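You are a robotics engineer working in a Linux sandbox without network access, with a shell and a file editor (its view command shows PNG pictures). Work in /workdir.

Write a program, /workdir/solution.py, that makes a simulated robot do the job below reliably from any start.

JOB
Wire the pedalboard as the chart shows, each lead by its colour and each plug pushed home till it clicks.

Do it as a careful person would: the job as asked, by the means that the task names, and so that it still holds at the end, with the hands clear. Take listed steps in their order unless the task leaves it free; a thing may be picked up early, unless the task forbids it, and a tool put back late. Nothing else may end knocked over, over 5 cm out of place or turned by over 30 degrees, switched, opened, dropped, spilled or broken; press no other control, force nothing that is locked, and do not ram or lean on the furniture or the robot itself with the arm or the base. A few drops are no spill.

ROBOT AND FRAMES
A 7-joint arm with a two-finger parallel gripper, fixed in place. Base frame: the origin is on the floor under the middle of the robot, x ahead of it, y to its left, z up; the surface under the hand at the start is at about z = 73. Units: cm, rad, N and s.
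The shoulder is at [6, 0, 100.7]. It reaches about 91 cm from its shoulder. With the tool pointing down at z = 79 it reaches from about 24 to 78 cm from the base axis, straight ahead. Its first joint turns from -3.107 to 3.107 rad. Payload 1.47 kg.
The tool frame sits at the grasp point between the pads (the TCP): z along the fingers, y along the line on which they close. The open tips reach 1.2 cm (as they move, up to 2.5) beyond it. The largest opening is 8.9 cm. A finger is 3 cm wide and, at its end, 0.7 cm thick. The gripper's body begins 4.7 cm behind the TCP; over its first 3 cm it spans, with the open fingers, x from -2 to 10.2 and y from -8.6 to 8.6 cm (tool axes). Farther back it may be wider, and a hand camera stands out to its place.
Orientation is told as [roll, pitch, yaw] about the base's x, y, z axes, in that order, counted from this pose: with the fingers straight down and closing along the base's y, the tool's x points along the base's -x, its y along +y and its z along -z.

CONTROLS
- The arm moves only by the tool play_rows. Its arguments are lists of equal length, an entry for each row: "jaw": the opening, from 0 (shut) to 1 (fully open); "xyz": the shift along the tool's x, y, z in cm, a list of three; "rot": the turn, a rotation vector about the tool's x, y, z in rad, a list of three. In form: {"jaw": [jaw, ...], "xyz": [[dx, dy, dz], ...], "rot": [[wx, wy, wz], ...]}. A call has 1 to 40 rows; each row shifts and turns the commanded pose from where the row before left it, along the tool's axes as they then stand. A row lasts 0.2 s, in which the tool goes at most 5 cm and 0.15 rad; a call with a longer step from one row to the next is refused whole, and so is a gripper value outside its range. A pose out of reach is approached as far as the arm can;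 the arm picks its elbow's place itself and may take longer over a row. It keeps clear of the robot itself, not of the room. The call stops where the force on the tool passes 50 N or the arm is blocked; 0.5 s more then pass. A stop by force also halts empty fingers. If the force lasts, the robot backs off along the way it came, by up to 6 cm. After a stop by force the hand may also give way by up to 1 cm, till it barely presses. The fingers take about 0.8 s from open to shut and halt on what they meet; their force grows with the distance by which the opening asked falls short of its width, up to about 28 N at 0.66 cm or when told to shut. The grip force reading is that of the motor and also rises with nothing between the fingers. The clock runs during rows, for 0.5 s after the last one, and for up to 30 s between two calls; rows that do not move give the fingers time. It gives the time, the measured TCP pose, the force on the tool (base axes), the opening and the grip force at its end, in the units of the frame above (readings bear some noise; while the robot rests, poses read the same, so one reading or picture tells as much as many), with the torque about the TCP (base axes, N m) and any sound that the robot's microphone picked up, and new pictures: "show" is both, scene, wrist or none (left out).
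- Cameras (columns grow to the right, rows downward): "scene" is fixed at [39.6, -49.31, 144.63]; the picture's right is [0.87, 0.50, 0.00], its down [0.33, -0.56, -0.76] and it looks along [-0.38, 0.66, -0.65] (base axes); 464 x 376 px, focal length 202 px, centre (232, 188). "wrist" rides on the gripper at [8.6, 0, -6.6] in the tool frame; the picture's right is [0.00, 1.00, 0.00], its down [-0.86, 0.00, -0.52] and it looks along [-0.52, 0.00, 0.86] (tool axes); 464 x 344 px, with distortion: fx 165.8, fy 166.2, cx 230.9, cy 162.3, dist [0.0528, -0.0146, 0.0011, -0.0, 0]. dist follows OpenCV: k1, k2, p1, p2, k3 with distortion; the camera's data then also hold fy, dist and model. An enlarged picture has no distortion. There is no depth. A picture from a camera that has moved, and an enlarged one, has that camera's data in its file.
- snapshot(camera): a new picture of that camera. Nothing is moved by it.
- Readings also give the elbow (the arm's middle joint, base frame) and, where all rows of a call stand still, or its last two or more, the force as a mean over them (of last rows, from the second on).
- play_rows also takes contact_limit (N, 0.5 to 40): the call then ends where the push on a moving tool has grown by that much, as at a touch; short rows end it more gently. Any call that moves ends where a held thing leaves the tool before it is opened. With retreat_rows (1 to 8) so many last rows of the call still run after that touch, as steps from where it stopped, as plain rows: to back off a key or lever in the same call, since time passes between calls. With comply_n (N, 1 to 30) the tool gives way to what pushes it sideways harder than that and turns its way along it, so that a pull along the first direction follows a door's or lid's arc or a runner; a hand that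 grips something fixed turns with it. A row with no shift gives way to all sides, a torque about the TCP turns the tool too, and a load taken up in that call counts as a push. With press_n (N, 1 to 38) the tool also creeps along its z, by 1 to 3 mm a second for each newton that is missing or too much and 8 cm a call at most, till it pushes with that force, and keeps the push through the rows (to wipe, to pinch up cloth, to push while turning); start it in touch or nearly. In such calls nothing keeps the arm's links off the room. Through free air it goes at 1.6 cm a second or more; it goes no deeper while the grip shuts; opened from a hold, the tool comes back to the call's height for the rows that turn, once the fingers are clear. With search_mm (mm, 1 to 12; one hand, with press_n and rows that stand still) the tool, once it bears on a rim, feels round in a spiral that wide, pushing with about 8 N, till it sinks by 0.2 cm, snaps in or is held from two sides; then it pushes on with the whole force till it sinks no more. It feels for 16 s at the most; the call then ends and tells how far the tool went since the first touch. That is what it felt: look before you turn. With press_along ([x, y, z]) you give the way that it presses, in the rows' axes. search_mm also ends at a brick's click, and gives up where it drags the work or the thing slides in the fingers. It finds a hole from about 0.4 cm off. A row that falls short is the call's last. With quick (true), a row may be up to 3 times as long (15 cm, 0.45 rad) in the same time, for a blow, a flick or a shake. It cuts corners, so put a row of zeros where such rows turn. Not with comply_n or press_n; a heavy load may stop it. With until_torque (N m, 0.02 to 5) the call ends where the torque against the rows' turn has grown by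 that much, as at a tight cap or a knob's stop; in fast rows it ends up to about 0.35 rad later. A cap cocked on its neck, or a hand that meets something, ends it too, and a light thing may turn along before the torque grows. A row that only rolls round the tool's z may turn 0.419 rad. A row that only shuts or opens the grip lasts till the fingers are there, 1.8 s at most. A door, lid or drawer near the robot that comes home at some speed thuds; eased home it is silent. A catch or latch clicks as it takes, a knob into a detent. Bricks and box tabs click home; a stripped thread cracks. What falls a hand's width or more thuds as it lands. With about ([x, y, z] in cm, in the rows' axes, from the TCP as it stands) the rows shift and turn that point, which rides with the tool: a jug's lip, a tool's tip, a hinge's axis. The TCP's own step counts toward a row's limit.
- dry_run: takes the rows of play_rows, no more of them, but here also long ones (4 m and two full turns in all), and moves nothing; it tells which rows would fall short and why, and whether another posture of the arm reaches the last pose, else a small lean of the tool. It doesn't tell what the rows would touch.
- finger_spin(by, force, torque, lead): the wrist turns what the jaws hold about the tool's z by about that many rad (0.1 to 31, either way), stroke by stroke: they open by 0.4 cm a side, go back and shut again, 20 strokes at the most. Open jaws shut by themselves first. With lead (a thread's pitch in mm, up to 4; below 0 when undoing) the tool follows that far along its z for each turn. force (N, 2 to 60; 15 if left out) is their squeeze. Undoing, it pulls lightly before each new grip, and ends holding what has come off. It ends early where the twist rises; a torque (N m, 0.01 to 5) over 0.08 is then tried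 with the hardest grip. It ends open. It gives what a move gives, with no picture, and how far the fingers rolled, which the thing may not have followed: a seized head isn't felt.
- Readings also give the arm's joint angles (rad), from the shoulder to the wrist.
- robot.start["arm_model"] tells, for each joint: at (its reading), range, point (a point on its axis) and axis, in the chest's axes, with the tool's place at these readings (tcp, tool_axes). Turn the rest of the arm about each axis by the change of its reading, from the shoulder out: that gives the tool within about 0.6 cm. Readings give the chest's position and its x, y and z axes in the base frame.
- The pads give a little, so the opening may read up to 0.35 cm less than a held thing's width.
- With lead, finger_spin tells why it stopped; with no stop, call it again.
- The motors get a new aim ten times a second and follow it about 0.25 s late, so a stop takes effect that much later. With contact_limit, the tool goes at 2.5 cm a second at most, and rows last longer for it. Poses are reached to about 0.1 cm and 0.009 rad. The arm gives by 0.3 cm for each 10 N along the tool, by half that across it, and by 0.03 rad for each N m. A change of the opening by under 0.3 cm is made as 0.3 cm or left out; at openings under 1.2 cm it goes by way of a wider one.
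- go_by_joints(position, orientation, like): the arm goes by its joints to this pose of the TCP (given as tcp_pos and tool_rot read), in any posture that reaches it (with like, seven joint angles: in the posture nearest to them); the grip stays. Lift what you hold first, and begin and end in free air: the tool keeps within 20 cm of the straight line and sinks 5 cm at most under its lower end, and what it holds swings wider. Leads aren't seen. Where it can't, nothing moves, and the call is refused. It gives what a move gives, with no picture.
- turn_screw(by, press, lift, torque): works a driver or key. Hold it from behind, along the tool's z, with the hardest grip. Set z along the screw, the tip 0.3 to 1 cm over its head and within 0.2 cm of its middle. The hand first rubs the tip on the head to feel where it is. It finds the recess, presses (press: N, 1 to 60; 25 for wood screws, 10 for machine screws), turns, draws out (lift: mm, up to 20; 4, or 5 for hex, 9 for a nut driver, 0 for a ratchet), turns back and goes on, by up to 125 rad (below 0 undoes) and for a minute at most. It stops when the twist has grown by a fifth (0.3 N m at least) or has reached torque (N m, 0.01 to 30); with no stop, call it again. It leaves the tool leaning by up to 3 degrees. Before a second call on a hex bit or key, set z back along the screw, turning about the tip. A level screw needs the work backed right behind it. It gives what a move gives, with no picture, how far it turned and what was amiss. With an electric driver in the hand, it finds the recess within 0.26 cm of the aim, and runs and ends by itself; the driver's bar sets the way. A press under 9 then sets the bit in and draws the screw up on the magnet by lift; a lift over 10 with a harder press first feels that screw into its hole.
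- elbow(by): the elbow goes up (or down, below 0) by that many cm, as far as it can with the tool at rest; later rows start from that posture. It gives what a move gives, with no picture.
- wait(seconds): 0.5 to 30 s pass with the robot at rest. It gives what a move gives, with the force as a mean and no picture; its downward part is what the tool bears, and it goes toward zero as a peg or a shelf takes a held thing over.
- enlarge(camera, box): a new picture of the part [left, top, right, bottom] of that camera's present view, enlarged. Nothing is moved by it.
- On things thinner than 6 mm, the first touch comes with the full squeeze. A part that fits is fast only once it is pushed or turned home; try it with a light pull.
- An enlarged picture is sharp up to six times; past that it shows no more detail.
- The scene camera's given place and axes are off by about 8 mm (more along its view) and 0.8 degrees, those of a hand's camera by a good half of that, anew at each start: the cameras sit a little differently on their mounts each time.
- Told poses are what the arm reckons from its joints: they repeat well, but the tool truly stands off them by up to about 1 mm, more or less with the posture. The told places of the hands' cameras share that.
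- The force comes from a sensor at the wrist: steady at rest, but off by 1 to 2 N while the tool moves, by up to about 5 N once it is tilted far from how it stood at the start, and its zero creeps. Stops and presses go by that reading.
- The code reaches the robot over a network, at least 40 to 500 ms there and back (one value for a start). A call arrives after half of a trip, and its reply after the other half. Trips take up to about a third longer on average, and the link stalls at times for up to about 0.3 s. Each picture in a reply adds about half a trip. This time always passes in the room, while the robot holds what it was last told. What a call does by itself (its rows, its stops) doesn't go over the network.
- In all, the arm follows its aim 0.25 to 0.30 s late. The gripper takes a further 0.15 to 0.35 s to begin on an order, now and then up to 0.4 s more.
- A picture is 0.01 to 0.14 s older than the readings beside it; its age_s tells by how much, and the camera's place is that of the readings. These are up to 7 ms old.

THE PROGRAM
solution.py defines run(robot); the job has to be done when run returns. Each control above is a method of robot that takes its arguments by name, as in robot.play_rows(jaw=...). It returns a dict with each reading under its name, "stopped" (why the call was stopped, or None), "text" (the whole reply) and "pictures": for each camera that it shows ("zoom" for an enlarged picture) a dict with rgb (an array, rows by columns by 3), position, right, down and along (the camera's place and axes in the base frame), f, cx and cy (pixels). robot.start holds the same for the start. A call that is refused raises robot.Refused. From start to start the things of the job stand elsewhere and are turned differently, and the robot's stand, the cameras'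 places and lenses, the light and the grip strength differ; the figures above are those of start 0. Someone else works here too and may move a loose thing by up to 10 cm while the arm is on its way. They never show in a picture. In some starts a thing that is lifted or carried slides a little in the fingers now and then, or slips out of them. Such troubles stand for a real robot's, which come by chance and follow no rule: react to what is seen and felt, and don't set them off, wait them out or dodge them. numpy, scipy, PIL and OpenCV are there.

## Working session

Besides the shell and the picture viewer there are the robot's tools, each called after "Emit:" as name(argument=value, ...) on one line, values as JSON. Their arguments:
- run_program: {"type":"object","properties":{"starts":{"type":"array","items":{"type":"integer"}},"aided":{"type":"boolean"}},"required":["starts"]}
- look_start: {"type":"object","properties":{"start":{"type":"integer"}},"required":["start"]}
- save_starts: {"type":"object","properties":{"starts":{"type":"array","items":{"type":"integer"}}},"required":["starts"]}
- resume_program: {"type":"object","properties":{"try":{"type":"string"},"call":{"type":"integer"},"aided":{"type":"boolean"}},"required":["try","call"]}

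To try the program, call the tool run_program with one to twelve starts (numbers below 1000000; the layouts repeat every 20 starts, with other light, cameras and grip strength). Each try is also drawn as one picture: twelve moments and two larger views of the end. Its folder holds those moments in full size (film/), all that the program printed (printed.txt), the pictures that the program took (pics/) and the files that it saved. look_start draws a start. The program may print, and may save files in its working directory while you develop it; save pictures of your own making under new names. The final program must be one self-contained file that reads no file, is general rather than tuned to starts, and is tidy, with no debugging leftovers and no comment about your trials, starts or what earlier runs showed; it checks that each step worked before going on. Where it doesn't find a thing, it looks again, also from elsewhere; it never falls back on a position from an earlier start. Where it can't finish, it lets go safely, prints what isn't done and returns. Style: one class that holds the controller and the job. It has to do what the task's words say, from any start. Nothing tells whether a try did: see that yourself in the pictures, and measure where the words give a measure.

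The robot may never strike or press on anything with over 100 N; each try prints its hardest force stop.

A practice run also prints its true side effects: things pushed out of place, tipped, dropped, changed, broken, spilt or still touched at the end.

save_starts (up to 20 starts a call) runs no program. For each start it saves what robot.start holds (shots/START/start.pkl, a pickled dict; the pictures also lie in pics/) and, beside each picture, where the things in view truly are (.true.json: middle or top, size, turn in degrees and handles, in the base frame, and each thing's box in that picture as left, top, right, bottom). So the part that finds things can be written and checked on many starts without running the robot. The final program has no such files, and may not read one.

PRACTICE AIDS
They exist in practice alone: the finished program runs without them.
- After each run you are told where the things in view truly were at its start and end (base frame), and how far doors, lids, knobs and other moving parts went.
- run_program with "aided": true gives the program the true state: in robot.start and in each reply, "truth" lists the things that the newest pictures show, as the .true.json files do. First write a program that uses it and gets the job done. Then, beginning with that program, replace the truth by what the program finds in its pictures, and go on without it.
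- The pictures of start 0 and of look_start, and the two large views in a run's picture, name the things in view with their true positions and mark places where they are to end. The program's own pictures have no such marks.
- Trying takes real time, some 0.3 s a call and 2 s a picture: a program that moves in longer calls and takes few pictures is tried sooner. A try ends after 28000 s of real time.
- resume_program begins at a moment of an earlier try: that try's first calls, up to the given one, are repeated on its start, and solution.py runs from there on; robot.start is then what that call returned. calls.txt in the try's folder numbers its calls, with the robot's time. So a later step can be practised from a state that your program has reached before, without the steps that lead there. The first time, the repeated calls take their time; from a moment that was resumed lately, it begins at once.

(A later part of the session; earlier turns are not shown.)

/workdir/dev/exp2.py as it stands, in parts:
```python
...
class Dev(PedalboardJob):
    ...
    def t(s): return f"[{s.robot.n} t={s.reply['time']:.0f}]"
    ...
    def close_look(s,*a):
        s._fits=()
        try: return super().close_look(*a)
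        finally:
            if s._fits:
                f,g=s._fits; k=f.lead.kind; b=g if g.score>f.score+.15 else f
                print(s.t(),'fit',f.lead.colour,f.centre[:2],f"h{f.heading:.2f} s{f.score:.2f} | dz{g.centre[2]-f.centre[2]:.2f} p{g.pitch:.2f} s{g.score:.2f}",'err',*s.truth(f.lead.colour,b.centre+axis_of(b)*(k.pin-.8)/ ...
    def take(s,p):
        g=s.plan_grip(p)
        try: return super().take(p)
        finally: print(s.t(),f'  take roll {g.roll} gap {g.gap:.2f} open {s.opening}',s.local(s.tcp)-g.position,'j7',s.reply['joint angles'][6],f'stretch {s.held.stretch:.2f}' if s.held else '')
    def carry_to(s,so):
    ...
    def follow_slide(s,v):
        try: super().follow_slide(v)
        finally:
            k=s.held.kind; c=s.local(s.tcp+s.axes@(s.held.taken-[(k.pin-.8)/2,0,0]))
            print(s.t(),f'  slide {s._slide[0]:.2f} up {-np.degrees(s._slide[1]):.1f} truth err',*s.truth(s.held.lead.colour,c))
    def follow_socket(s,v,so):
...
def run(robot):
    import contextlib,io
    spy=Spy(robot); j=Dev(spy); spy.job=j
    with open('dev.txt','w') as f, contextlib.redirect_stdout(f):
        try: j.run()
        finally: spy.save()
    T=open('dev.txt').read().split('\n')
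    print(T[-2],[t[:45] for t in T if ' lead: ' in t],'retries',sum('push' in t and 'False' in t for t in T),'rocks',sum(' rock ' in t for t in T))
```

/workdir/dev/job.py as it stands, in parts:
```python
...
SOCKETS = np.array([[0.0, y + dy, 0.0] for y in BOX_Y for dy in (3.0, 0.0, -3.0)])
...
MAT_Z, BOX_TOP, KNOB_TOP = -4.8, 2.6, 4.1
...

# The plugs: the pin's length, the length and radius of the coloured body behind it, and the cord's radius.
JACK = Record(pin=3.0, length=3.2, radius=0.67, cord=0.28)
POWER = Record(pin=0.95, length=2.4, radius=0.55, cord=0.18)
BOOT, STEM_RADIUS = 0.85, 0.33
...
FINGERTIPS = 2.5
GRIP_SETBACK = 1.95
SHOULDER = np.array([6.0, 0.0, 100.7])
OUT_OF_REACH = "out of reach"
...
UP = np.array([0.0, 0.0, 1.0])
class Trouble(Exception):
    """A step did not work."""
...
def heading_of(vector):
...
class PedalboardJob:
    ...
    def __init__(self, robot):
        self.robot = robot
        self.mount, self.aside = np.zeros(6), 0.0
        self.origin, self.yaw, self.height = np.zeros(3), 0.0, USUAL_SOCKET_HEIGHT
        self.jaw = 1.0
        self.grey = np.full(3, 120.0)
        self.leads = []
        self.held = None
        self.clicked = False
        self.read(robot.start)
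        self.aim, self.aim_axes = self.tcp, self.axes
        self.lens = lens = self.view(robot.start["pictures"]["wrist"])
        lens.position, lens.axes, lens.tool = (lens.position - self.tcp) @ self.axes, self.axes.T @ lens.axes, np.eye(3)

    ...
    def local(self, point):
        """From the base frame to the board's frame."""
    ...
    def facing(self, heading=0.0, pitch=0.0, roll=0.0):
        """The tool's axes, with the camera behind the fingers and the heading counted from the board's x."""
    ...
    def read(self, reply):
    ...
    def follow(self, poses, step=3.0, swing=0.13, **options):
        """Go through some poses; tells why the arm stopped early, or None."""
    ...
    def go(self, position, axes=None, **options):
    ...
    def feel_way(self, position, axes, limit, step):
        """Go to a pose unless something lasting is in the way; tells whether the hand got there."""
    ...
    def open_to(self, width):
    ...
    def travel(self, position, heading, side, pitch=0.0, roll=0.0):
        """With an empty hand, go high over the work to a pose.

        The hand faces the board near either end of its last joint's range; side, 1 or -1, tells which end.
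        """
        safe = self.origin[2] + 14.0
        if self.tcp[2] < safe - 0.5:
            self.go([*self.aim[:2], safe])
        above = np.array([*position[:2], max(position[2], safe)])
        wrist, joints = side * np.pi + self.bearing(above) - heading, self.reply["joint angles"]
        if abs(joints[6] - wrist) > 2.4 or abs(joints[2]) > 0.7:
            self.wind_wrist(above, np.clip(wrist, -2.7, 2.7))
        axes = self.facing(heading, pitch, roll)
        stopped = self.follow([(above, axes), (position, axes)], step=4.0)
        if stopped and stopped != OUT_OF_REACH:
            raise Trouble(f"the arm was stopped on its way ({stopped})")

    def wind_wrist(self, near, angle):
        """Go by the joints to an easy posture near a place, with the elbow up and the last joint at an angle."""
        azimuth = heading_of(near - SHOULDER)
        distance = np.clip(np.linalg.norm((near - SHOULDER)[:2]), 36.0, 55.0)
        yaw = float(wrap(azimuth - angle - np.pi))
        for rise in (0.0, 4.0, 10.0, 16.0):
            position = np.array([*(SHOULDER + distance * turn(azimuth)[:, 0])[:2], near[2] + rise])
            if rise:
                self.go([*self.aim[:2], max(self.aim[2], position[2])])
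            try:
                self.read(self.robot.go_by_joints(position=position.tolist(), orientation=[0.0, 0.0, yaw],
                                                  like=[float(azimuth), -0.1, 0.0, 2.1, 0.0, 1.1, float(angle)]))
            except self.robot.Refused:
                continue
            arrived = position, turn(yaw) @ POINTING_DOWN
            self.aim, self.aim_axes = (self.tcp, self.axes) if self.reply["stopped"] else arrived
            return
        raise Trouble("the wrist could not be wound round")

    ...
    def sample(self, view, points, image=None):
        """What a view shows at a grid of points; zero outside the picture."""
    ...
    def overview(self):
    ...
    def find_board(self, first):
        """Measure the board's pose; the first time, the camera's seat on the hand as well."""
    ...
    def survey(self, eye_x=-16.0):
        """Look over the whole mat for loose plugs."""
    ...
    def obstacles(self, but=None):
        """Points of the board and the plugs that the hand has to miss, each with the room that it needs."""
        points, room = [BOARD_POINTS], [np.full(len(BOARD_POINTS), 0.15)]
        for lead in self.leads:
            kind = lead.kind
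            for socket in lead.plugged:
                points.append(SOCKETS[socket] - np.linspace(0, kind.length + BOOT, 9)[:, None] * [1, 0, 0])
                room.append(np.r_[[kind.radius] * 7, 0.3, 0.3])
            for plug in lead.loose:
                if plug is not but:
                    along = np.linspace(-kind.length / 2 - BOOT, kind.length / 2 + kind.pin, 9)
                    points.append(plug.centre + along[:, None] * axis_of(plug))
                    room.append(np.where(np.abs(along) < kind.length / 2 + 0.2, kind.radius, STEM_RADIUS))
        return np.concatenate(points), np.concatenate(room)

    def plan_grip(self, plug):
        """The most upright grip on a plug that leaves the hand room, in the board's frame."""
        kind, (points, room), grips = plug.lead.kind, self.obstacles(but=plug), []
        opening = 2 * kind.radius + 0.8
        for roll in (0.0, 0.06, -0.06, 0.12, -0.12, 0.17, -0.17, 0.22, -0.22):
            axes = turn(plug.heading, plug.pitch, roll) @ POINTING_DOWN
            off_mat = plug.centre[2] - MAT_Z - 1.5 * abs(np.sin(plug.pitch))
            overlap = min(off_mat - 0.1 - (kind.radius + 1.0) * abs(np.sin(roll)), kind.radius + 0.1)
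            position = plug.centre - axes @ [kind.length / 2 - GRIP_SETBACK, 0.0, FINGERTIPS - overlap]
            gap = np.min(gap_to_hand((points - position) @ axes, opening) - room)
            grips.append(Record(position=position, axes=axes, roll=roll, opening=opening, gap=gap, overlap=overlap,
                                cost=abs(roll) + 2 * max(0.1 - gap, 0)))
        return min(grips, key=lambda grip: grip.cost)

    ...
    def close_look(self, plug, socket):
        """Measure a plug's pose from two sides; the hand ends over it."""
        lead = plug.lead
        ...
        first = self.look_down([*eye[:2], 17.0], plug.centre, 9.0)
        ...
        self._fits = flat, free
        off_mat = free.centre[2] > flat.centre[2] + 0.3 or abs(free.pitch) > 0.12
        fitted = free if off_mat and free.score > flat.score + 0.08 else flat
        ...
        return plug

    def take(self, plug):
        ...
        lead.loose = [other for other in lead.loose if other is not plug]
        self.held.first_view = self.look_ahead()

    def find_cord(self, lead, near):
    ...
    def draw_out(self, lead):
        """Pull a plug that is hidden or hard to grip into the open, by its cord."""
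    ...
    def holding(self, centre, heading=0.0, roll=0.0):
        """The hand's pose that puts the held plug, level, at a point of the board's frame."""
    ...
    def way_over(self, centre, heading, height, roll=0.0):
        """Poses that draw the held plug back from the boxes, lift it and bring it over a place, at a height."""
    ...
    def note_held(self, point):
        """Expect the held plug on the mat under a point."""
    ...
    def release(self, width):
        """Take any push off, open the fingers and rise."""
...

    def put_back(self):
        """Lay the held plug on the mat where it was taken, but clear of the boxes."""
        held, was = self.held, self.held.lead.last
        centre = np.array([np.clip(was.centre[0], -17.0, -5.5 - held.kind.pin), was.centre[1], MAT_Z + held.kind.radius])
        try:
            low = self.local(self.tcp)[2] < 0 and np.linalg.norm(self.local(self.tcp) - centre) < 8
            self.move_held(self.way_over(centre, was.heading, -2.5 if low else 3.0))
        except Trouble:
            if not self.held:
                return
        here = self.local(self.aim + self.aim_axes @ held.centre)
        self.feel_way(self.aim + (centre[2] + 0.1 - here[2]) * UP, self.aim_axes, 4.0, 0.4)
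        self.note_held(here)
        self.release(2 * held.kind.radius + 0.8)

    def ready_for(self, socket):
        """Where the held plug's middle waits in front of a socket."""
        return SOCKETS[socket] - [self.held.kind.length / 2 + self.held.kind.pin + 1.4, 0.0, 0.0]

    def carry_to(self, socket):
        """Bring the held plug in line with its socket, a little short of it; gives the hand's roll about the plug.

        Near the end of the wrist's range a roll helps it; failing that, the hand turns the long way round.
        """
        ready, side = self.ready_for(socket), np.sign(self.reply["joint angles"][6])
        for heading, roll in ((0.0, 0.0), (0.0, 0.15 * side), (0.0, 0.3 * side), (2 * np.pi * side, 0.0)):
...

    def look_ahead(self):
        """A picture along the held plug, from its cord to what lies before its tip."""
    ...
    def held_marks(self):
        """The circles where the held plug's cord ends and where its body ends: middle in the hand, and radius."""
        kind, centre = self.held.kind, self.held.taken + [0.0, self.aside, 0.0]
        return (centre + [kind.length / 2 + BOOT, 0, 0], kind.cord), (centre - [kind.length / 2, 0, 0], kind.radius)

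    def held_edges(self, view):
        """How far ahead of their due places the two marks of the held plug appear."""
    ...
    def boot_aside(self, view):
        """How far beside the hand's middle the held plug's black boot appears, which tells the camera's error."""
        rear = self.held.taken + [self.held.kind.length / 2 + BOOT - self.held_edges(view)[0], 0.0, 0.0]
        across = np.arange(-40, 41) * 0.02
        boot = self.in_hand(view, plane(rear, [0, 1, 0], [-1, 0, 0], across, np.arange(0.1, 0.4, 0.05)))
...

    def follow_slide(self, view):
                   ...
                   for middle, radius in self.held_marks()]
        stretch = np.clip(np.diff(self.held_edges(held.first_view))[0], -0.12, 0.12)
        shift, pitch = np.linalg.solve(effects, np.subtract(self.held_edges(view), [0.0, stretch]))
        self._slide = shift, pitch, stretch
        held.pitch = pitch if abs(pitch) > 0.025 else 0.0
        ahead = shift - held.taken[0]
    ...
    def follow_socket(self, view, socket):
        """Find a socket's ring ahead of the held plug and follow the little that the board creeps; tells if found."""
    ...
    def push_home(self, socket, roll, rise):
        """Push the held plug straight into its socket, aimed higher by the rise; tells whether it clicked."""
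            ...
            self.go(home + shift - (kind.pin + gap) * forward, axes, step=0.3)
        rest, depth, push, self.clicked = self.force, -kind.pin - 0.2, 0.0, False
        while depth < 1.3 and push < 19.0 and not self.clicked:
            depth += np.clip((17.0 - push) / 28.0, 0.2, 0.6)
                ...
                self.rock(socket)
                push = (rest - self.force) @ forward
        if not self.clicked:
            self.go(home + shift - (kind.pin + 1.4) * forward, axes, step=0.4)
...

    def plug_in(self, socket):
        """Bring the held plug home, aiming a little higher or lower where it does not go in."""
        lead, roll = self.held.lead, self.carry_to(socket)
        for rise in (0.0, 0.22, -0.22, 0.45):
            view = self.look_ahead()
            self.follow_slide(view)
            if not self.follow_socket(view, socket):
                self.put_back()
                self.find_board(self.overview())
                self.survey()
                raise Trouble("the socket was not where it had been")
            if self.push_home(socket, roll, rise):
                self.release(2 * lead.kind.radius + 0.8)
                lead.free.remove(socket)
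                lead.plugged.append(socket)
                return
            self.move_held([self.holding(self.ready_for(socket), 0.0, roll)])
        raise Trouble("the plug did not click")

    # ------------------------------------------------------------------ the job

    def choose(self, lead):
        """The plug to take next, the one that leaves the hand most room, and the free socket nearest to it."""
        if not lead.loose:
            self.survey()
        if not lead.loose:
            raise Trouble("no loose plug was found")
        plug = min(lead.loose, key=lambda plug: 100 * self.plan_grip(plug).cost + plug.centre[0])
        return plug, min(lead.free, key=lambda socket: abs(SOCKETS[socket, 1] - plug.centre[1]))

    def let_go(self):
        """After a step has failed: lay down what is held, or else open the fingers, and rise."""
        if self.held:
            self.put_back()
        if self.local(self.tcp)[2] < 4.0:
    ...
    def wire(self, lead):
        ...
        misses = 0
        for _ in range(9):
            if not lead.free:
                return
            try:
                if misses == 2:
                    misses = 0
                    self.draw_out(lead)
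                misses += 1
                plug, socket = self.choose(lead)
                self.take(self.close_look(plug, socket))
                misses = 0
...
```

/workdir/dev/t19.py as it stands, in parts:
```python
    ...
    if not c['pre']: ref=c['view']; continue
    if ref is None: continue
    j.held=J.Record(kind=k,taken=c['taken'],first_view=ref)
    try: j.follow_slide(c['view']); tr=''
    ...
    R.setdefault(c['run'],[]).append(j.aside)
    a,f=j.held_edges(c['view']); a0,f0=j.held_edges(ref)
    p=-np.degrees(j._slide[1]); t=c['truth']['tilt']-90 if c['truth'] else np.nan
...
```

```bash
cd /workdir/dev; python3 - <<'EOF'
s=open('job.py').read()
def rep(a,b):
    global s
    assert s.count(a)==1,(s.count(a),a)
    s=s.replace(a,b)
rep('''# The plugs: the pin's length, the length and radius of the coloured body behind it, and the cord's radius.
JACK = Record(pin=3.0, length=3.2, radius=0.67, cord=0.28)
POWER = Record(pin=0.95, length=2.4, radius=0.55, cord=0.18)''','''# The plugs: the pin's length, the length and radius of the coloured body behind it, the cord's radius,
# and how far behind the body's front it is gripped.
JACK = Record(pin=3.0, length=3.2, radius=0.67, cord=0.28, setback=2.25)
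POWER = Record(pin=0.95, length=2.4, radius=0.55, cord=0.18, setback=1.95)''')
rep("GRIP_SETBACK = 1.95\n","")
rep("kind.length / 2 - GRIP_SETBACK","kind.length / 2 - kind.setback")
rep('''        self.clicked = False
        self.read(robot.start)''','''        self.clicked = self.board_checked = False
        self.read(robot.start)''')
# wrist branch
rep('''        if abs(joints[6] - wrist) > 2.4 or abs(joints[2]) > 0.7:
            self.wind_wrist(above, np.clip(wrist, -2.7, 2.7))
        axes = self.facing(heading, pitch, roll)
        stopped = self.follow([(above, axes), (position, axes)], step=4.0)
''','''        axes = self.facing(heading, pitch, roll)
        way = [(above, axes), (position, axes)]
        # Past the wrist's range the elbow swings out; unless the arm leans forward, that runs joint 1 to its end.
        lean = abs(wrist) > 2.95 and wrist * heading_of(above - SHOULDER) < 0
        if abs(joints[6] - wrist) > 2.4 or abs(joints[2]) > 0.7 or (lean and joints[1] < 0.1):
            self.wind_wrist(above, np.clip(wrist, -2.7, 2.7), 50.0 if lean else 36.0)
            if lean:
                way.insert(0, (self.aim, axes))
        stopped = self.follow(way, step=4.0)
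''')
rep("def wind_wrist(self, near, angle):","def wind_wrist(self, near, angle, least_distance):")
rep("[:2]), 36.0, 55.0)","[:2]), least_distance, 55.0)")
a=s.index('    def put_back(self):'); b=s.index('    def carry_to(self, socket):')
s=s[:a]+'''    def put_back(self):
        """Lay the held plug on the mat, clear of the boxes: where it was taken, or nearby if something lies there."""
        held, was = self.held, self.held.lead.last
        resting, inward = MAT_Z + held.kind.radius, -np.sign(was.centre[1])
        for x, y in ((0.0, 0.0), (0.0, 4.5 * inward), (-3.5, 2.5 * inward), (0.0, -4.5 * inward)):
            centre = np.array([np.clip(was.centre[0] + x, -17.0, -5.5 - held.kind.pin), was.centre[1] + y, resting])
            low = self.local(self.tcp)[2] < 0 and np.linalg.norm(self.local(self.tcp) - centre) < 8
            try:
                self.move_held(self.way_over(centre, was.heading, -1.5 if low else 3.0))
            except Trouble:
                if not self.held:
                    return
            here = self.local(self.aim + self.aim_axes @ held.centre)
            self.feel_way(self.aim + (resting + 0.1 - here[2]) * UP, self.aim_axes, 4.0, 0.4)
            if self.local(self.tcp + self.axes @ held.centre)[2] < resting + 0.5:
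                break
        self.note_held(here)
        self.release(2 * held.kind.radius + 0.8)

    def ready_for(self, socket):
        """Where the held plug's middle waits: in front of a socket, with the camera seeing it between the fingers."""
        kind = self.held.kind
        return SOCKETS[socket] + [-kind.length / 2 - kind.pin - 1.4, np.clip(0.6 * self.mount[1], -0.55, 0.55), 0.0]

'''+s[b:]
a=s.index('    def plug_in(self, socket):'); b=s.index('    def let_go(self):')
s=s[:a]+'''    def plug_in(self, socket):
        """Bring the held plug home, aiming higher or lower where it does not go in; else measure the board anew."""
        lead, roll = self.held.lead, self.carry_to(socket)
        for rise in (0.0, 0.22, -0.22, 0.45):
            view = self.look_ahead()
            self.follow_slide(view)
            if not self.follow_socket(view, socket) and not self.board_checked:
                break
            if self.push_home(socket, roll, rise):
                self.release(2 * lead.kind.radius + 0.8)
                self.board_checked = False
                lead.free.remove(socket)
                lead.plugged.append(socket)
                return
            self.move_held([self.holding(self.ready_for(socket), 0.0, roll)])
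        self.put_back()
        self.find_board(self.overview())
        self.board_checked = True
        self.survey()
        raise Trouble("the plug did not find its socket")

    # ------------------------------------------------------------------ the job

    def choose(self, lead, rank):
        """The plug to take next, ranked by the room that it leaves the hand, and the free socket nearest to it."""
        if not lead.loose:
            self.survey()
        if not lead.loose:
            raise Trouble("no loose plug was found")
        plugs = sorted(lead.loose, key=lambda plug: 100 * self.plan_grip(plug).cost + plug.centre[0])
        plug = plugs[rank % len(plugs)]
        return plug, min(lead.free, key=lambda socket: abs(SOCKETS[socket, 1] - plug.centre[1]))

'''+s[b:]
rep('''                if misses == 2:
                    misses = 0
                    self.draw_out(lead)
                misses += 1
                plug, socket = self.choose(lead)
''','''                if misses == 3:
                    misses = 0
                    self.draw_out(lead)
                misses += 1
                plug, socket = self.choose(lead, misses - 1)
''')
rep("for _ in range(9):\n            if not lead.free:","for _ in range(10):\n            if not lead.free:")
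open('job.py','w').write(s)
s=open('exp2.py').read()
rep(",f'stretch {s.held.stretch:.2f}' if s.held else '')",",'q',np.round(s.reply['joint angles'],1)[:3])")
rep("up {-np.degrees(s._slide[1]):.1f} truth err'","up {-np.degrees(s._slide[1]):.1f} st {s._slide[2]:.2f} aside {s.aside:.2f} truth err'")
rep("[t[:45] for t in T if ' lead: ' in t],","[t[:45] for t in T if ' lead: ' in t][:8],")
open('exp2.py','w').write(s)
EOF
cat > exp3.py <<'EOF'

# ---- simulated mishaps, for practice only
import random
class Clumsy(Dev):
    def __init__(s,r):
        super().__init__(r); s.rng=random.Random(int(abs(r.start['tcp_pos'][0]*1000+r.start['tcp_pos'][1]*77+float(r.start['pictures']['wrist']['rgb'].sum()))))
        s.done=0; s.drops=set(s.rng.sample(range(10),3)); s.put={s.rng.choice(range(10))}; s.drop=False
    def count(s): return sum(len(l.plugged) for l in s.leads)
    def carry_to(s,so):
        s.drop=s.count() in s.drops; s.drops.discard(s.count())
        try: return super().carry_to(so)
        finally: s.drop=False
    def move_held(s,poses):
        if not s.drop: return super().move_held(poses)
        s.drop=False; k=s.rng.choice([2,3,3,3,len(poses)-2,len(poses)-1]); f=s.rng.uniform(.2,.95)
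        super().move_held(poses[:k])
        p,a=poses[k]; a2=s.aim_axes@Rotation.from_rotvec(f*Rotation.from_matrix(s.aim_axes.T@a).as_rotvec()).as_matrix()
        super().move_held([(s.aim+f*(p-s.aim),a2)])
        print(s.t(),'  DROP',s.held.lead.colour,len(s.held.lead.plugged),s.local(s.tcp),round(s.held.heading,2))
        s.open_to(2.4); s.go(s.aim+3.0*UP); s.open_to(0.0)
        return super().move_held(poses[k:])
    def follow_slide(s,v):
        super().follow_slide(v)
        if s.count() in s.put:
            s.put=set(); raise Trouble('PRETENDED slide')
Dev=Clumsy
EOF
cat > build.sh <<'EOF'
#!/bin/sh
cd /workdir; cat dev/job.py dev/hooks.py dev/exp2.py $1 > solution.py; python3 -m py_compile solution.py && echo built
EOF
./build.sh
```

```text
built
```

Emit:
run_program(starts=[108,101,105,46], aided=true)

```text
start 108: the program ran to its end; ended at 596 s after 343 calls; force stops 0; side effects: none; picture: runs/014_start108/film.png
truly, at the start (base frame, cm): red patch lead middle [47.6, 39.5, 74.3]; red jack plug middle [45.7, 28.0, 74.7], turned 73.0 degrees; red jack plug middle [49.5, 28.0, 74.7], turned 89.0 degrees; blue patch lead middle [47.6, -19.0, 74.3]; blue jack plug middle [45.7, -9.0, 74.7], turned 82.0 degrees; blue jack plug middle [49.5, -9.0, 74.7], turned 124.0 degrees; yellow power lead middle [39.6, 41.8, 74.2]; yellow power plug middle [37.7, 32.6, 74.5], turned 95.0 degrees; yellow power plug middle [41.5, 32.6, 74.5], turned 96.0 degrees; white power lead middle [39.6, 8.0, 74.2]; white power plug middle [37.7, 17.4, 74.5], turned 84.0 degrees; white power plug middle [41.5, 17.4, 74.5], turned 89.0 degrees; purple power lead middle [39.6, -20.5, 74.2]; purple power plug middle [37.7, -9.6, 74.5],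 turned 90.0 degrees; purple power plug middle [41.5, -9.6, 74.5], turned 90.0 degrees; pedalboard middle [61.6, 10.0, 78.4], turned -90.0 degrees
truly, at the end (base frame, cm): red patch lead middle [45.5, 15.0, 77.0]; red jack plug middle [54.6, 22.9, 78.8], turned 49.0 degrees; red jack plug middle [54.6, 7.7, 78.8], turned -90.0 degrees; blue patch lead middle [45.4, 0.5, 77.4]; blue jack plug middle [54.6, -2.9, 78.8], turned -120.0 degrees; blue jack plug middle [54.6, 1.7, 78.8], turned -90.0 degrees; yellow power lead middle [45.9, 21.8, 77.1]; yellow power plug middle [54.0, 25.9, 78.8], turned -97.0 degrees; yellow power plug middle [53.9, 18.3, 78.8], turned -90.0 degrees; white power lead middle [48.6, 8.2, 76.4]; white power plug middle [54.0, 15.3, 78.8], turned -119.0 degrees; white power plug middle [54.0, 4.7, 78.8], turned -90.0 degrees; purple power lead middle [45.6, 3.3, 77.4]; purple power plug middle [54.0, -5.9, 78.8], turned -112.0 degrees; purple power plug middle [54.0, 12.3, 78.8], turned -89.0 degrees; pedalboard middle [61.7, 10.0, 78.4], turned -90.0 degrees
Done: all plugs have clicked home. [] retries 0 rocks 0

start 101: the program ran to its end; ended at 577 s after 354 calls; force stops 0; side effects: none; picture: runs/014_start101/film.png
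truly, at the start (base frame, cm): red patch lead middle [9.3, 65.1, 74.3]; red jack plug middle [16.1, 55.7, 74.7], turned 118.0 degrees; red jack plug middle [18.7, 58.3, 74.7], turned 134.0 degrees; blue patch lead middle [50.7, 23.8, 74.3]; blue jack plug middle [42.2, 29.5, 74.7], turned 127.0 degrees; blue jack plug middle [44.9, 32.2, 74.7], turned 169.0 degrees; yellow power lead middle [2.0, 61.1, 74.2]; yellow power plug middle [7.1, 53.3, 74.5], turned 140.0 degrees; yellow power plug middle [9.8, 55.9, 74.5], turned 141.0 degrees; white power lead middle [25.9, 37.2, 74.2]; white power plug middle [17.9, 42.5, 74.5], turned 129.0 degrees; white power plug middle [20.6, 45.2, 74.5], turned 134.0 degrees; purple power lead middle [46.1, 17.0, 74.2]; purple power plug middle [37.0, 23.4, 74.5], turned 135.0 degrees; purple power plug middle [39.7, 26.1, 74.5], turned 135.0 degrees
truly, at the end (base frame, cm): red patch lead middle [25.1, 46.3, 77.0]; red jack plug middle [26.0, 58.3, 78.8], turned 20.0 degrees; red jack plug middle [36.7, 47.6, 78.8], turned -45.0 degrees; blue patch lead middle [35.6, 35.7, 77.0]; blue jack plug middle [44.2, 40.1, 78.8], turned 168.0 degrees; blue jack plug middle [40.9, 43.3, 78.8], turned -45.0 degrees; yellow power lead middle [20.5, 51.5, 77.2]; yellow power plug middle [23.4, 60.0, 78.8], turned 74.0 degrees; yellow power plug middle [28.8, 54.7, 78.8], turned -42.0 degrees; white power lead middle [31.7, 43.4, 76.8]; white power plug middle [30.9, 52.5, 78.8], turned -48.0 degrees; white power plug middle [38.4, 45.1, 78.8], turned -45.0 degrees; purple power lead middle [33.5, 38.0, 77.6]; purple power plug middle [45.9, 37.6, 78.8], turned 155.0 degrees; purple power plug middle [33.0, 50.4, 78.8], turned -45.0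 degrees; pedalboard middle [40.1, 54.3, 78.4], turned -45.0 degrees
Done: all plugs have clicked home. [] retries 1 rocks 5

start 105: the program ran to its end; ended at 683 s after 338 calls; force stops 0; side effects: none; picture: runs/014_start105/film.png
truly, at the start (base frame, cm): red patch lead middle [10.3, 64.4, 74.3]; red jack plug middle [17.1, 54.9, 74.7], turned 125.0 degrees; red jack plug middle [19.8, 57.6, 74.7], turned 134.0 degrees; blue patch lead middle [51.7, 23.0, 74.3]; blue jack plug middle [43.2, 28.7, 74.7], turned 134.0 degrees; blue jack plug middle [45.9, 31.4, 74.7], turned 152.0 degrees; yellow power lead middle [3.0, 60.3, 74.2]; white power lead middle [26.9, 36.4, 74.2]; purple power lead middle [47.1, 16.3, 74.2]; purple power plug middle [38.0, 22.6, 74.5], turned 130.0 degrees; purple power plug middle [40.7, 25.3, 74.5], turned 138.0 degrees; pedalboard middle [41.1, 53.4, 78.4], turned -45.0 degrees; grey job board middle [41.1, 53.4, 73.5], turned -45.0 degrees; wiring chart middle [52.7, 65.1, 87.3], turned -45.0 degrees
truly, at the end (base frame, cm): red patch lead middle [26.1, 45.6, 77.0]; red jack plug middle [27.0, 57.6, 78.8], turned 15.0 degrees; red jack plug middle [37.7, 46.8, 78.8], turned -45.0 degrees; blue patch lead middle [36.3, 35.4, 77.3]; blue jack plug middle [45.2, 39.4, 78.8], turned -67.0 degrees; blue jack plug middle [42.0, 42.6, 78.8], turned -45.0 degrees; yellow power lead middle [21.5, 50.7, 77.2]; yellow power plug middle [24.4, 59.3, 78.8], turned 22.0 degrees; yellow power plug middle [29.8, 53.9, 78.8], turned -45.0 degrees; white power lead middle [33.1, 42.9, 76.4]; white power plug middle [31.9, 51.7, 78.8], turned -145.0 degrees; white power plug middle [39.4, 44.3, 78.8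], turned -45.0 degrees; purple power lead middle [34.5, 37.4, 77.3]; purple power plug middle [46.9, 36.8, 78.8], turned -131.0 degrees; purple power plug middle [34.0, 49.6, 78.8], turned -45.0 degrees; pedalboard middle [41.1, 53.5, 78.4], turned -45.0 degrees
Done: all plugs have clicked home. [] retries 0 rocks 0

start 46: the program ran to its end; ended at 551 s after 344 calls; force stops 0; side effects: none; picture: runs/014_start46/film.png
truly, at the start (base frame, cm): red patch lead middle [16.4, 65.1, 74.3]; red jack plug middle [23.1, 55.7, 74.7], turned 118.0 degrees; red jack plug middle [25.8, 58.3, 74.7], turned 134.0 degrees; blue patch lead middle [57.7, 23.8, 74.3]; blue jack plug middle [49.3, 29.5, 74.7], turned 127.0 degrees; blue jack plug middle [52.0, 32.2, 74.7], turned 169.0 degrees; yellow power lead middle [9.0, 61.1, 74.2]; yellow power plug middle [14.2, 53.3, 74.5], turned 140.0 degrees; yellow power plug middle [16.9, 55.9, 74.5], turned 141.0 degrees; white power lead middle [33.0, 37.2, 74.2]; white power plug middle [25.0, 42.5, 74.5], turned 129.0 degrees; white power plug middle [27.7, 45.2, 74.5], turned 134.0 degrees; purple power lead middle [53.2, 17.0, 74.2]; purple power plug middle [44.1, 23.4, 74.5], turned 135.0 degrees; purple power plug middle [46.8, 26.1, 74.5], turned 135.0 degrees
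truly, at the end (base frame, cm): red patch lead middle [32.1, 46.3, 77.1]; red jack plug middle [33.0, 58.3, 78.8], turned 111.0 degrees; red jack plug middle [43.7, 47.6, 78.8], turned -45.0 degrees; blue patch lead middle [42.3, 36.0, 77.4]; blue jack plug middle [51.2, 40.1, 78.8], turned -132.0 degrees; blue jack plug middle [48.0, 43.3, 78.8], turned -45.0 degrees; yellow power lead middle [27.6, 51.4, 77.2]; yellow power plug middle [30.4, 60.0, 78.8], turned -40.0 degrees; yellow power plug middle [35.8, 54.6, 78.8], turned -45.0 degrees; white power lead middle [36.9, 42.9, 76.8]; white power plug middle [45.4, 45.0, 78.8], turned 135.0 degrees; white power plug middle [37.9, 52.5, 78.8], turned -98.0 degrees; purple power lead middle [40.5, 38.1, 77.4]; purple power plug middle [52.9, 37.5, 78.8], turned -131.0 degrees; purple power plug middle [40.1, 50.4, 78.8], turned -44.0 degrees; pedalboard middle [47.1, 54.2, 78.4], turned -45.0 degrees
Done: all plugs have clicked home. [] retries 1 rocks 0
```

```bash
cd /workdir/runs; for s in 101 46; do echo == $s; grep -nE -B5 -A3 "lead:|rock|False" 014_start$s/dev.txt | cut -c1-170; done; grep -E "ring|push|slide" 014_start108/dev.txt | cut -c1-120
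```

```text
== 101
57-[309 t=506] fit yellow [-12.72  21.02] h1.14 s0.87 | dz0.38 p-0.03 s0.96 err [ 0.   -0.01 -0.05] 0
58-[313 t=512]   take roll 0.0 gap 3.37 open 1.12 [-0.01 -0.01  0.04] j7 2.475 q [ 1.8  0.6 -0.3]
59-[320 t=526]   carry 3 roll 0.15 dry 2 open 1.12 q [ 1.8 -0.8  3. ]
60-[321 t=526]   slide -0.14 up -2.0 st -0.12 aside 0.10 truth err [-0.14  0.03  0.37] -2
61-[321 t=526]   ring 0.85 [ 0.02 -0.02  0.  ]
62:[326 t=534]   rock -0.35 [-1.2   0.05 -0.09] [-17.32  -2.08   4.8 ] -> [-14.85  -0.31   3.4 ] False
63:[328 t=539]   rock -0.15 [-1.17  0.08 -0.19] [-18.74  -2.08   4.8 ] -> [-15.06  -1.37   1.2 ] False
64:[330 t=543]   rock 0.05 [-1.11  0.12 -0.37] [-18.8   -2.72   2.1 ] -> [-17.11  -1.02   1.6 ] False
65:[332 t=548]   rock 0.25 [-1.03  0.12 -0.47] [-21.21  -1.17   2.4 ] -> [-18.1   -0.74  -0.2 ] False
66:[334 t=552]   rock 0.45 [-0.98  0.15 -0.53] [-22.91  -2.44   2.2 ] -> [-20.93  -1.45   1.1 ] False
67:[335 t=555]   push 3 False 0.0 0.45 [-0.98  0.15 -0.53] [-23.33  -3.15   2.8 ] max 23.1
68-[337 t=555]   slide -0.22 up 7.9 st -0.12 aside 0.10 truth err [0.05 0.01 0.06] 11
69-[337 t=555]   ring 0.88 [0.1  0.05 0.  ]
70-[343 t=562]   push 3 True 0.22 0.37 [-0.24 -0.01 -0.03] [-8.06 -0.58  2.8 ] max 13.9
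== 46
21-[128 t=222] fit red [-6.29 17.91] h0.17 s0.76 | dz0.33 p-0.00 s0.96 err [-0.26 -0.02  0.27] 0
22-[132 t=228]   take roll 0.0 gap 0.81 open 1.4 [-0.04  0.02  0.03] j7 -2.676 q [1.  0.7 0.3]
23-[140 t=247]   carry 6 roll 0.0 dry 1 open 1.4 q [ 0.7  0.2 -2.9]
24-[141 t=247]   slide -0.12 up 0.2 st -0.12 aside -0.08 truth err [-0.27 -0.03  0.26] 0
25-[141 t=247]   ring 0.77 [ 0.06 -0.04  0.  ]
26:[145 t=252]   push 6 False 0.0 -2.60 [-3.26  0.05  0.03] [-14.29  -1.24   5.4 ] max 15.7
27-[147 t=253]   slide -0.11 up 1.2 st -0.12 aside -0.08 truth err [-0.23  0.05  0.21] 0
28-[147 t=253]   ring 0.81 [-0.02  0.02  0.  ]
29-[160 t=267]   push 6 True 0.22 0.49 [-0.21 -0.01 -0.06] [-15.49  -1.59   6.7 ] max 18.4
[53 t=106]   slide -0.19 up 0.1 st 0.01 aside 0.14 truth err [ 0.11 -0.02  0.02] 0
[53 t=106]   ring 0.87 [-0.01  0.02  0.  ]
[59 t=114]   push 4 True 0.0 0.34 [0.04 0.02 0.02] [-8.4  0.2  3.1] max 15.4
[82 t=161]   slide -0.20 up -0.3 st -0.01 aside 0.15 truth err [0.19 0.02 0.06] 0
[82 t=161]   ring 0.79 [ 0.03 -0.02  0.  ]
[88 t=169]   push 7 True 0.0 0.33 [0.01 0.03 0.05] [-7.9 -0.   3.4] max 14.5
[109 t=210]   slide -0.05 up 0.1 st 0.09 aside 0.15 truth err [-0.07  0.02  0.07] 0
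[109 t=210]   ring 0.94 [-0.03  0.02  0.  ]
[120 t=224]   push 2 True 0.0 0.49 [ 0.01  0.04 -0.01] [-10.2    0.09   4.2 ] max 16.1
[142 t=267]   slide -0.05 up 0.6 st 0.08 aside 0.14 truth err [ 0.08 -0.04 -0.03] 0
[142 t=267]   ring 0.83 [ 0.01 -0.02  0.  ]
[154 t=283]   push 6 True 0.0 0.63 [ 0.1   0.04 -0.  ] [-10.8    0.29   0.1 ] max 14.7
[175 t=322]   slide -0.18 up 0.5 st 0.08 aside 0.13 truth err [ 0.09 -0.03 -0.05] 0
[175 t=322]   ring 0.89 [ 0.02 -0.    0.  ]
[186 t=336]   push 9 True 0.0 0.44 [0.04 0.03 0.  ] [-9.3  1.1  4.4] max 15.3
[208 t=377]   slide 0.03 up 0.5 st 0.09 aside 0.15 truth err [-0.15 -0.01 -0.05] 0
[208 t=377]   ring 0.86 [-0.01  0.01  0.  ]
[219 t=391]   push 8 True 0.0 0.46 [0.08 0.06 0.01] [-12.1    0.59   5.1 ] max 16.6
[241 t=431]   slide -0.13 up 0.2 st -0.02 aside 0.14 truth err [ 0.11 -0.03  0.01] 0
[241 t=431]   ring 0.84 [ 0.08 -0.02  0.  ]
[248 t=440]   push 10 True 0.0 0.46 [0.03 0.04 0.04] [-10.7    1.49   4.7 ] max 16.7
[270 t=483]   slide 0.05 up 0.4 st 0.00 aside 0.15 truth err [-0.02 -0.01  0.  ] 0
[270 t=483]   ring 0.86 [-0.04  0.02  0.  ]
[277 t=492]   push 5 True 0.0 0.65 [ 0.11  0.05 -0.03] [-11.8   -2.31   5.2 ] max 17.7
[298 t=528]   slide 0.03 up -0.2 st -0.01 aside 0.15 truth err [-0.08  0.    0.06] 0
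[298 t=528]   ring 0.79 [0.02 0.02 0.  ]
[305 t=536]   push 1 True 0.0 0.54 [0.02 0.02 0.04] [-12.    -2.01   6.1 ] max 17.6
[326 t=574]   slide -0.13 up 0.5 st -0.00 aside 0.14 truth err [ 0.07 -0.06  0.04] 0
[326 t=574]   ring 0.85 [-0.   -0.02  0.  ]
[332 t=582]   push 3 True 0.0 0.31 [0.02 0.05 0.  ] [-8.3 -0.5  3.1] max 14.9
```

```bash
cd /workdir/runs; cat $(ls -d 012*/dev.txt 013*/dev.txt 014*/dev.txt | grep -v 013_start108) | grep ' fit ' | sed -E 's/.* fit ([a-z]+) .* h([-0-9.]+) s([0-9.]+) \| dz([-0-9.]+) p([-0-9.]+) s([0-9.]+).*/\1 \2 \3 \4 \5 \6/' | python3 -c "
import sys,numpy as np
L=[l.split() for l in sys.stdin]; A=np.array([l[1:] for l in L],float); print(len(A))
print('flat',np.percentile(A[:,1],[0,1,5,50]),'dz',np.percentile(A[:,2],[0,1,5,50,95,99,100]),'p',np.percentile(A[:,3],[0,1,5,50,95,99,100]))
for l,a in zip(L,A):
    if a[2]>.27 or abs(a[3])>.09 or a[4]-a[1]>.1: print(l)
"
```

```text
213
flat [0.76   0.8212 0.86   0.92  ] dz [-0.26   -0.1864 -0.06    0.07    0.23    0.3252  0.38  ] p [-0.09   -0.07   -0.06   -0.03    0.01    0.0288  0.04  ]
['blue', '1.57', '0.87', '0.29', '0.01', '0.94']
['blue', '-0.46', '0.82', '0.26', '0.00', '0.94']
['yellow', '1.14', '0.87', '0.38', '-0.03', '0.96']
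['blue', '1.57', '0.88', '0.29', '0.01', '0.95']
['yellow', '1.12', '0.88', '0.35', '-0.00', '0.94']
['yellow', '1.13', '0.89', '0.28', '-0.05', '0.96']
['red', '0.17', '0.76', '0.33', '-0.00', '0.96']
```

```bash
cd /workdir/dev; python3 - <<'EOF'
s=open('job.py').read()
def rep(a,b,n=1):
    global s
    assert s.count(a)==n,(s.count(a),a)
    s=s.replace(a,b)
rep('''# The plugs: the pin's length, the length and radius of the coloured body behind it, the cord's radius,
# and how far behind the body's front it is gripped.
JACK = Record(pin=3.0, length=3.2, radius=0.67, cord=0.28, setback=2.25)
POWER = Record(pin=0.95, length=2.4, radius=0.55, cord=0.18, setback=1.95)
BOOT, STEM_RADIUS = 0.85, 0.33''','''# The plugs: the pin's length, the length and radius of the coloured body, the black boot's length, the cord's
# radius, and how far behind the body's front it is gripped.
JACK = Record(pin=3.0, length=3.2, radius=0.67, boot=0.94, cord=0.28, setback=2.25)
POWER = Record(pin=0.95, length=2.4, radius=0.55, boot=0.85, cord=0.18, setback=1.95)
STEM_RADIUS = 0.33''')
rep("kind.length + BOOT, 9)","kind.length + kind.boot, 9)")
rep("-kind.length / 2 - BOOT,","-kind.length / 2 - kind.boot,")
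rep('''        kind, centre = self.held.kind, self.held.taken + [0.0, self.aside, 0.0]
        return (centre + [kind.length / 2 + BOOT, 0, 0], kind.cord), (centre - [kind.length / 2, 0, 0], kind.radius)''',
'''        kind, centre = self.held.kind, self.held.taken + [0.0, self.aside, 0.0]
        half = kind.length / 2
        return (centre + [half + kind.boot, 0.0, 0.0], kind.cord), (centre - [half, 0.0, 0.0], kind.radius)''')
rep('''        rear = self.held.taken + [self.held.kind.length / 2 + BOOT - self.held_edges(view)[0], 0.0, 0.0]
''','''        rear = self.held_marks()[0][0] - [self.held_edges(view)[0], self.aside, 0.0]
''')
rep('''        stretch = np.clip(np.diff(self.held_edges(held.first_view))[0], -0.12, 0.12)
        shift, pitch = np.linalg.solve(effects, np.subtract(self.held_edges(view), [0.0, stretch]))
        self._slide = shift, pitch, stretch
''','''        shift, pitch = np.linalg.solve(effects, self.held_edges(view))
        self._slide = shift, pitch
''')
rep("        self.held.first_view = self.look_ahead()\n","")
rep("flat.centre[2] + 0.3 or abs(free.pitch) > 0.12","flat.centre[2] + 0.5 or abs(free.pitch) > 0.14")
rep('''        rest, depth, push, self.clicked = self.force, -kind.pin - 0.2, 0.0, False
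        while depth < 1.3 and push < 19.0 and not self.clicked:''','''        rest, depth, push, rocked, self.clicked = self.force, -kind.pin - 0.2, 0.0, 0, False
        while depth < 1.3 and push < 19.0 and rocked < 3 and not self.clicked:''')
rep('''                push = (rest - self.force) @ forward
        if not self.clicked:''','''                push, rocked = (rest - self.force) @ forward, rocked + 1
        if not self.clicked:''')
open('job.py','w').write(s)
s=open('exp2.py').read()
rep(" st {s._slide[2]:.2f}","")
rep("b=g if g.score>f.score+.15 else f","b=g if g.score>f.score+.08 and (g.centre[2]>f.centre[2]+.5 or abs(g.pitch)>.14) else f")
open('exp2.py','w').write(s)
s=open('t19.py').read()
rep("    if ref is None: continue\n",""); rep("a0,f0=j.held_edges(ref)","a0,f0=0,0")
open('t19.py','w').write(s)
EOF
python3 t17.py 011 012 013 014; python3 t19.py | grep -v "start108 white" | head -n -1; ./build.sh dev/exp3.py
```

```text
625
011_start22 red 96 [ 0.    0.   -0.15 -0.01] shift -0.08 up 2.0 true 4 
011_start22 blue 199 [ 0.    0.   -0.3   0.29] shift 0.00 up 8.9 true 11 
011_start27 blue 167 [ 0.    0.   -0.19  0.04] shift -0.07 up 3.5 true 5 
012_start46 blue 171 [ 0.    0.   -0.38  0.08] shift -0.16 up 6.3 true 9 
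013_start106 blue 204 [ 0.    0.   -0.02  0.16] shift 0.07 up 2.4 true nan 
013_start108 purple 622 [ 0.    0.    0.04 -0.09] shift -0.01 up -2.4 true nan 
013_start108 red 2574 [0.   0.   0.26 0.06] shift 0.16 up -2.9 true nan 
013_start108 red 2581 [0.   0.   0.26 0.06] shift 0.16 up -2.9 true nan 
013_start108 red 2649 [ 0.    0.   -0.08 -0.23] shift -0.15 up -2.1 true nan 
013_start108 red 2655 [ 0.    0.   -0.08 -0.23] shift -0.15 up -2.2 true nan 
013_start108 red 2662 [ 0.    0.   -0.08 -0.22] shift -0.15 up -2.1 true nan 
013_start108 red 2668 [ 0.    0.   -0.08 -0.23] shift -0.15 up -2.1 true nan 
014_start101 yellow 321 [ 0.    0.   -0.1  -0.33] shift -0.19 up -4.0 true -2 
014_start101 yellow 337 [ 0.    0.   -0.4  -0.05] shift -0.26 up 5.9 true 11 
014_start46 red 141 [ 0.    0.   -0.03 -0.23] shift -0.11 up -2.4 true 0 
0.95 1 99 [ 0.   -0.   -0.12] [0.   0.05 0.69]
0.95 2 122 [ 0.   -0.02 -0.27] [0.   0.08 1.41]
3 1 70 [ 0.    0.   -0.05] [0.   0.1  0.74]
3 2 57 [0.   0.   0.03] [0.   0.07 0.94]
built
```

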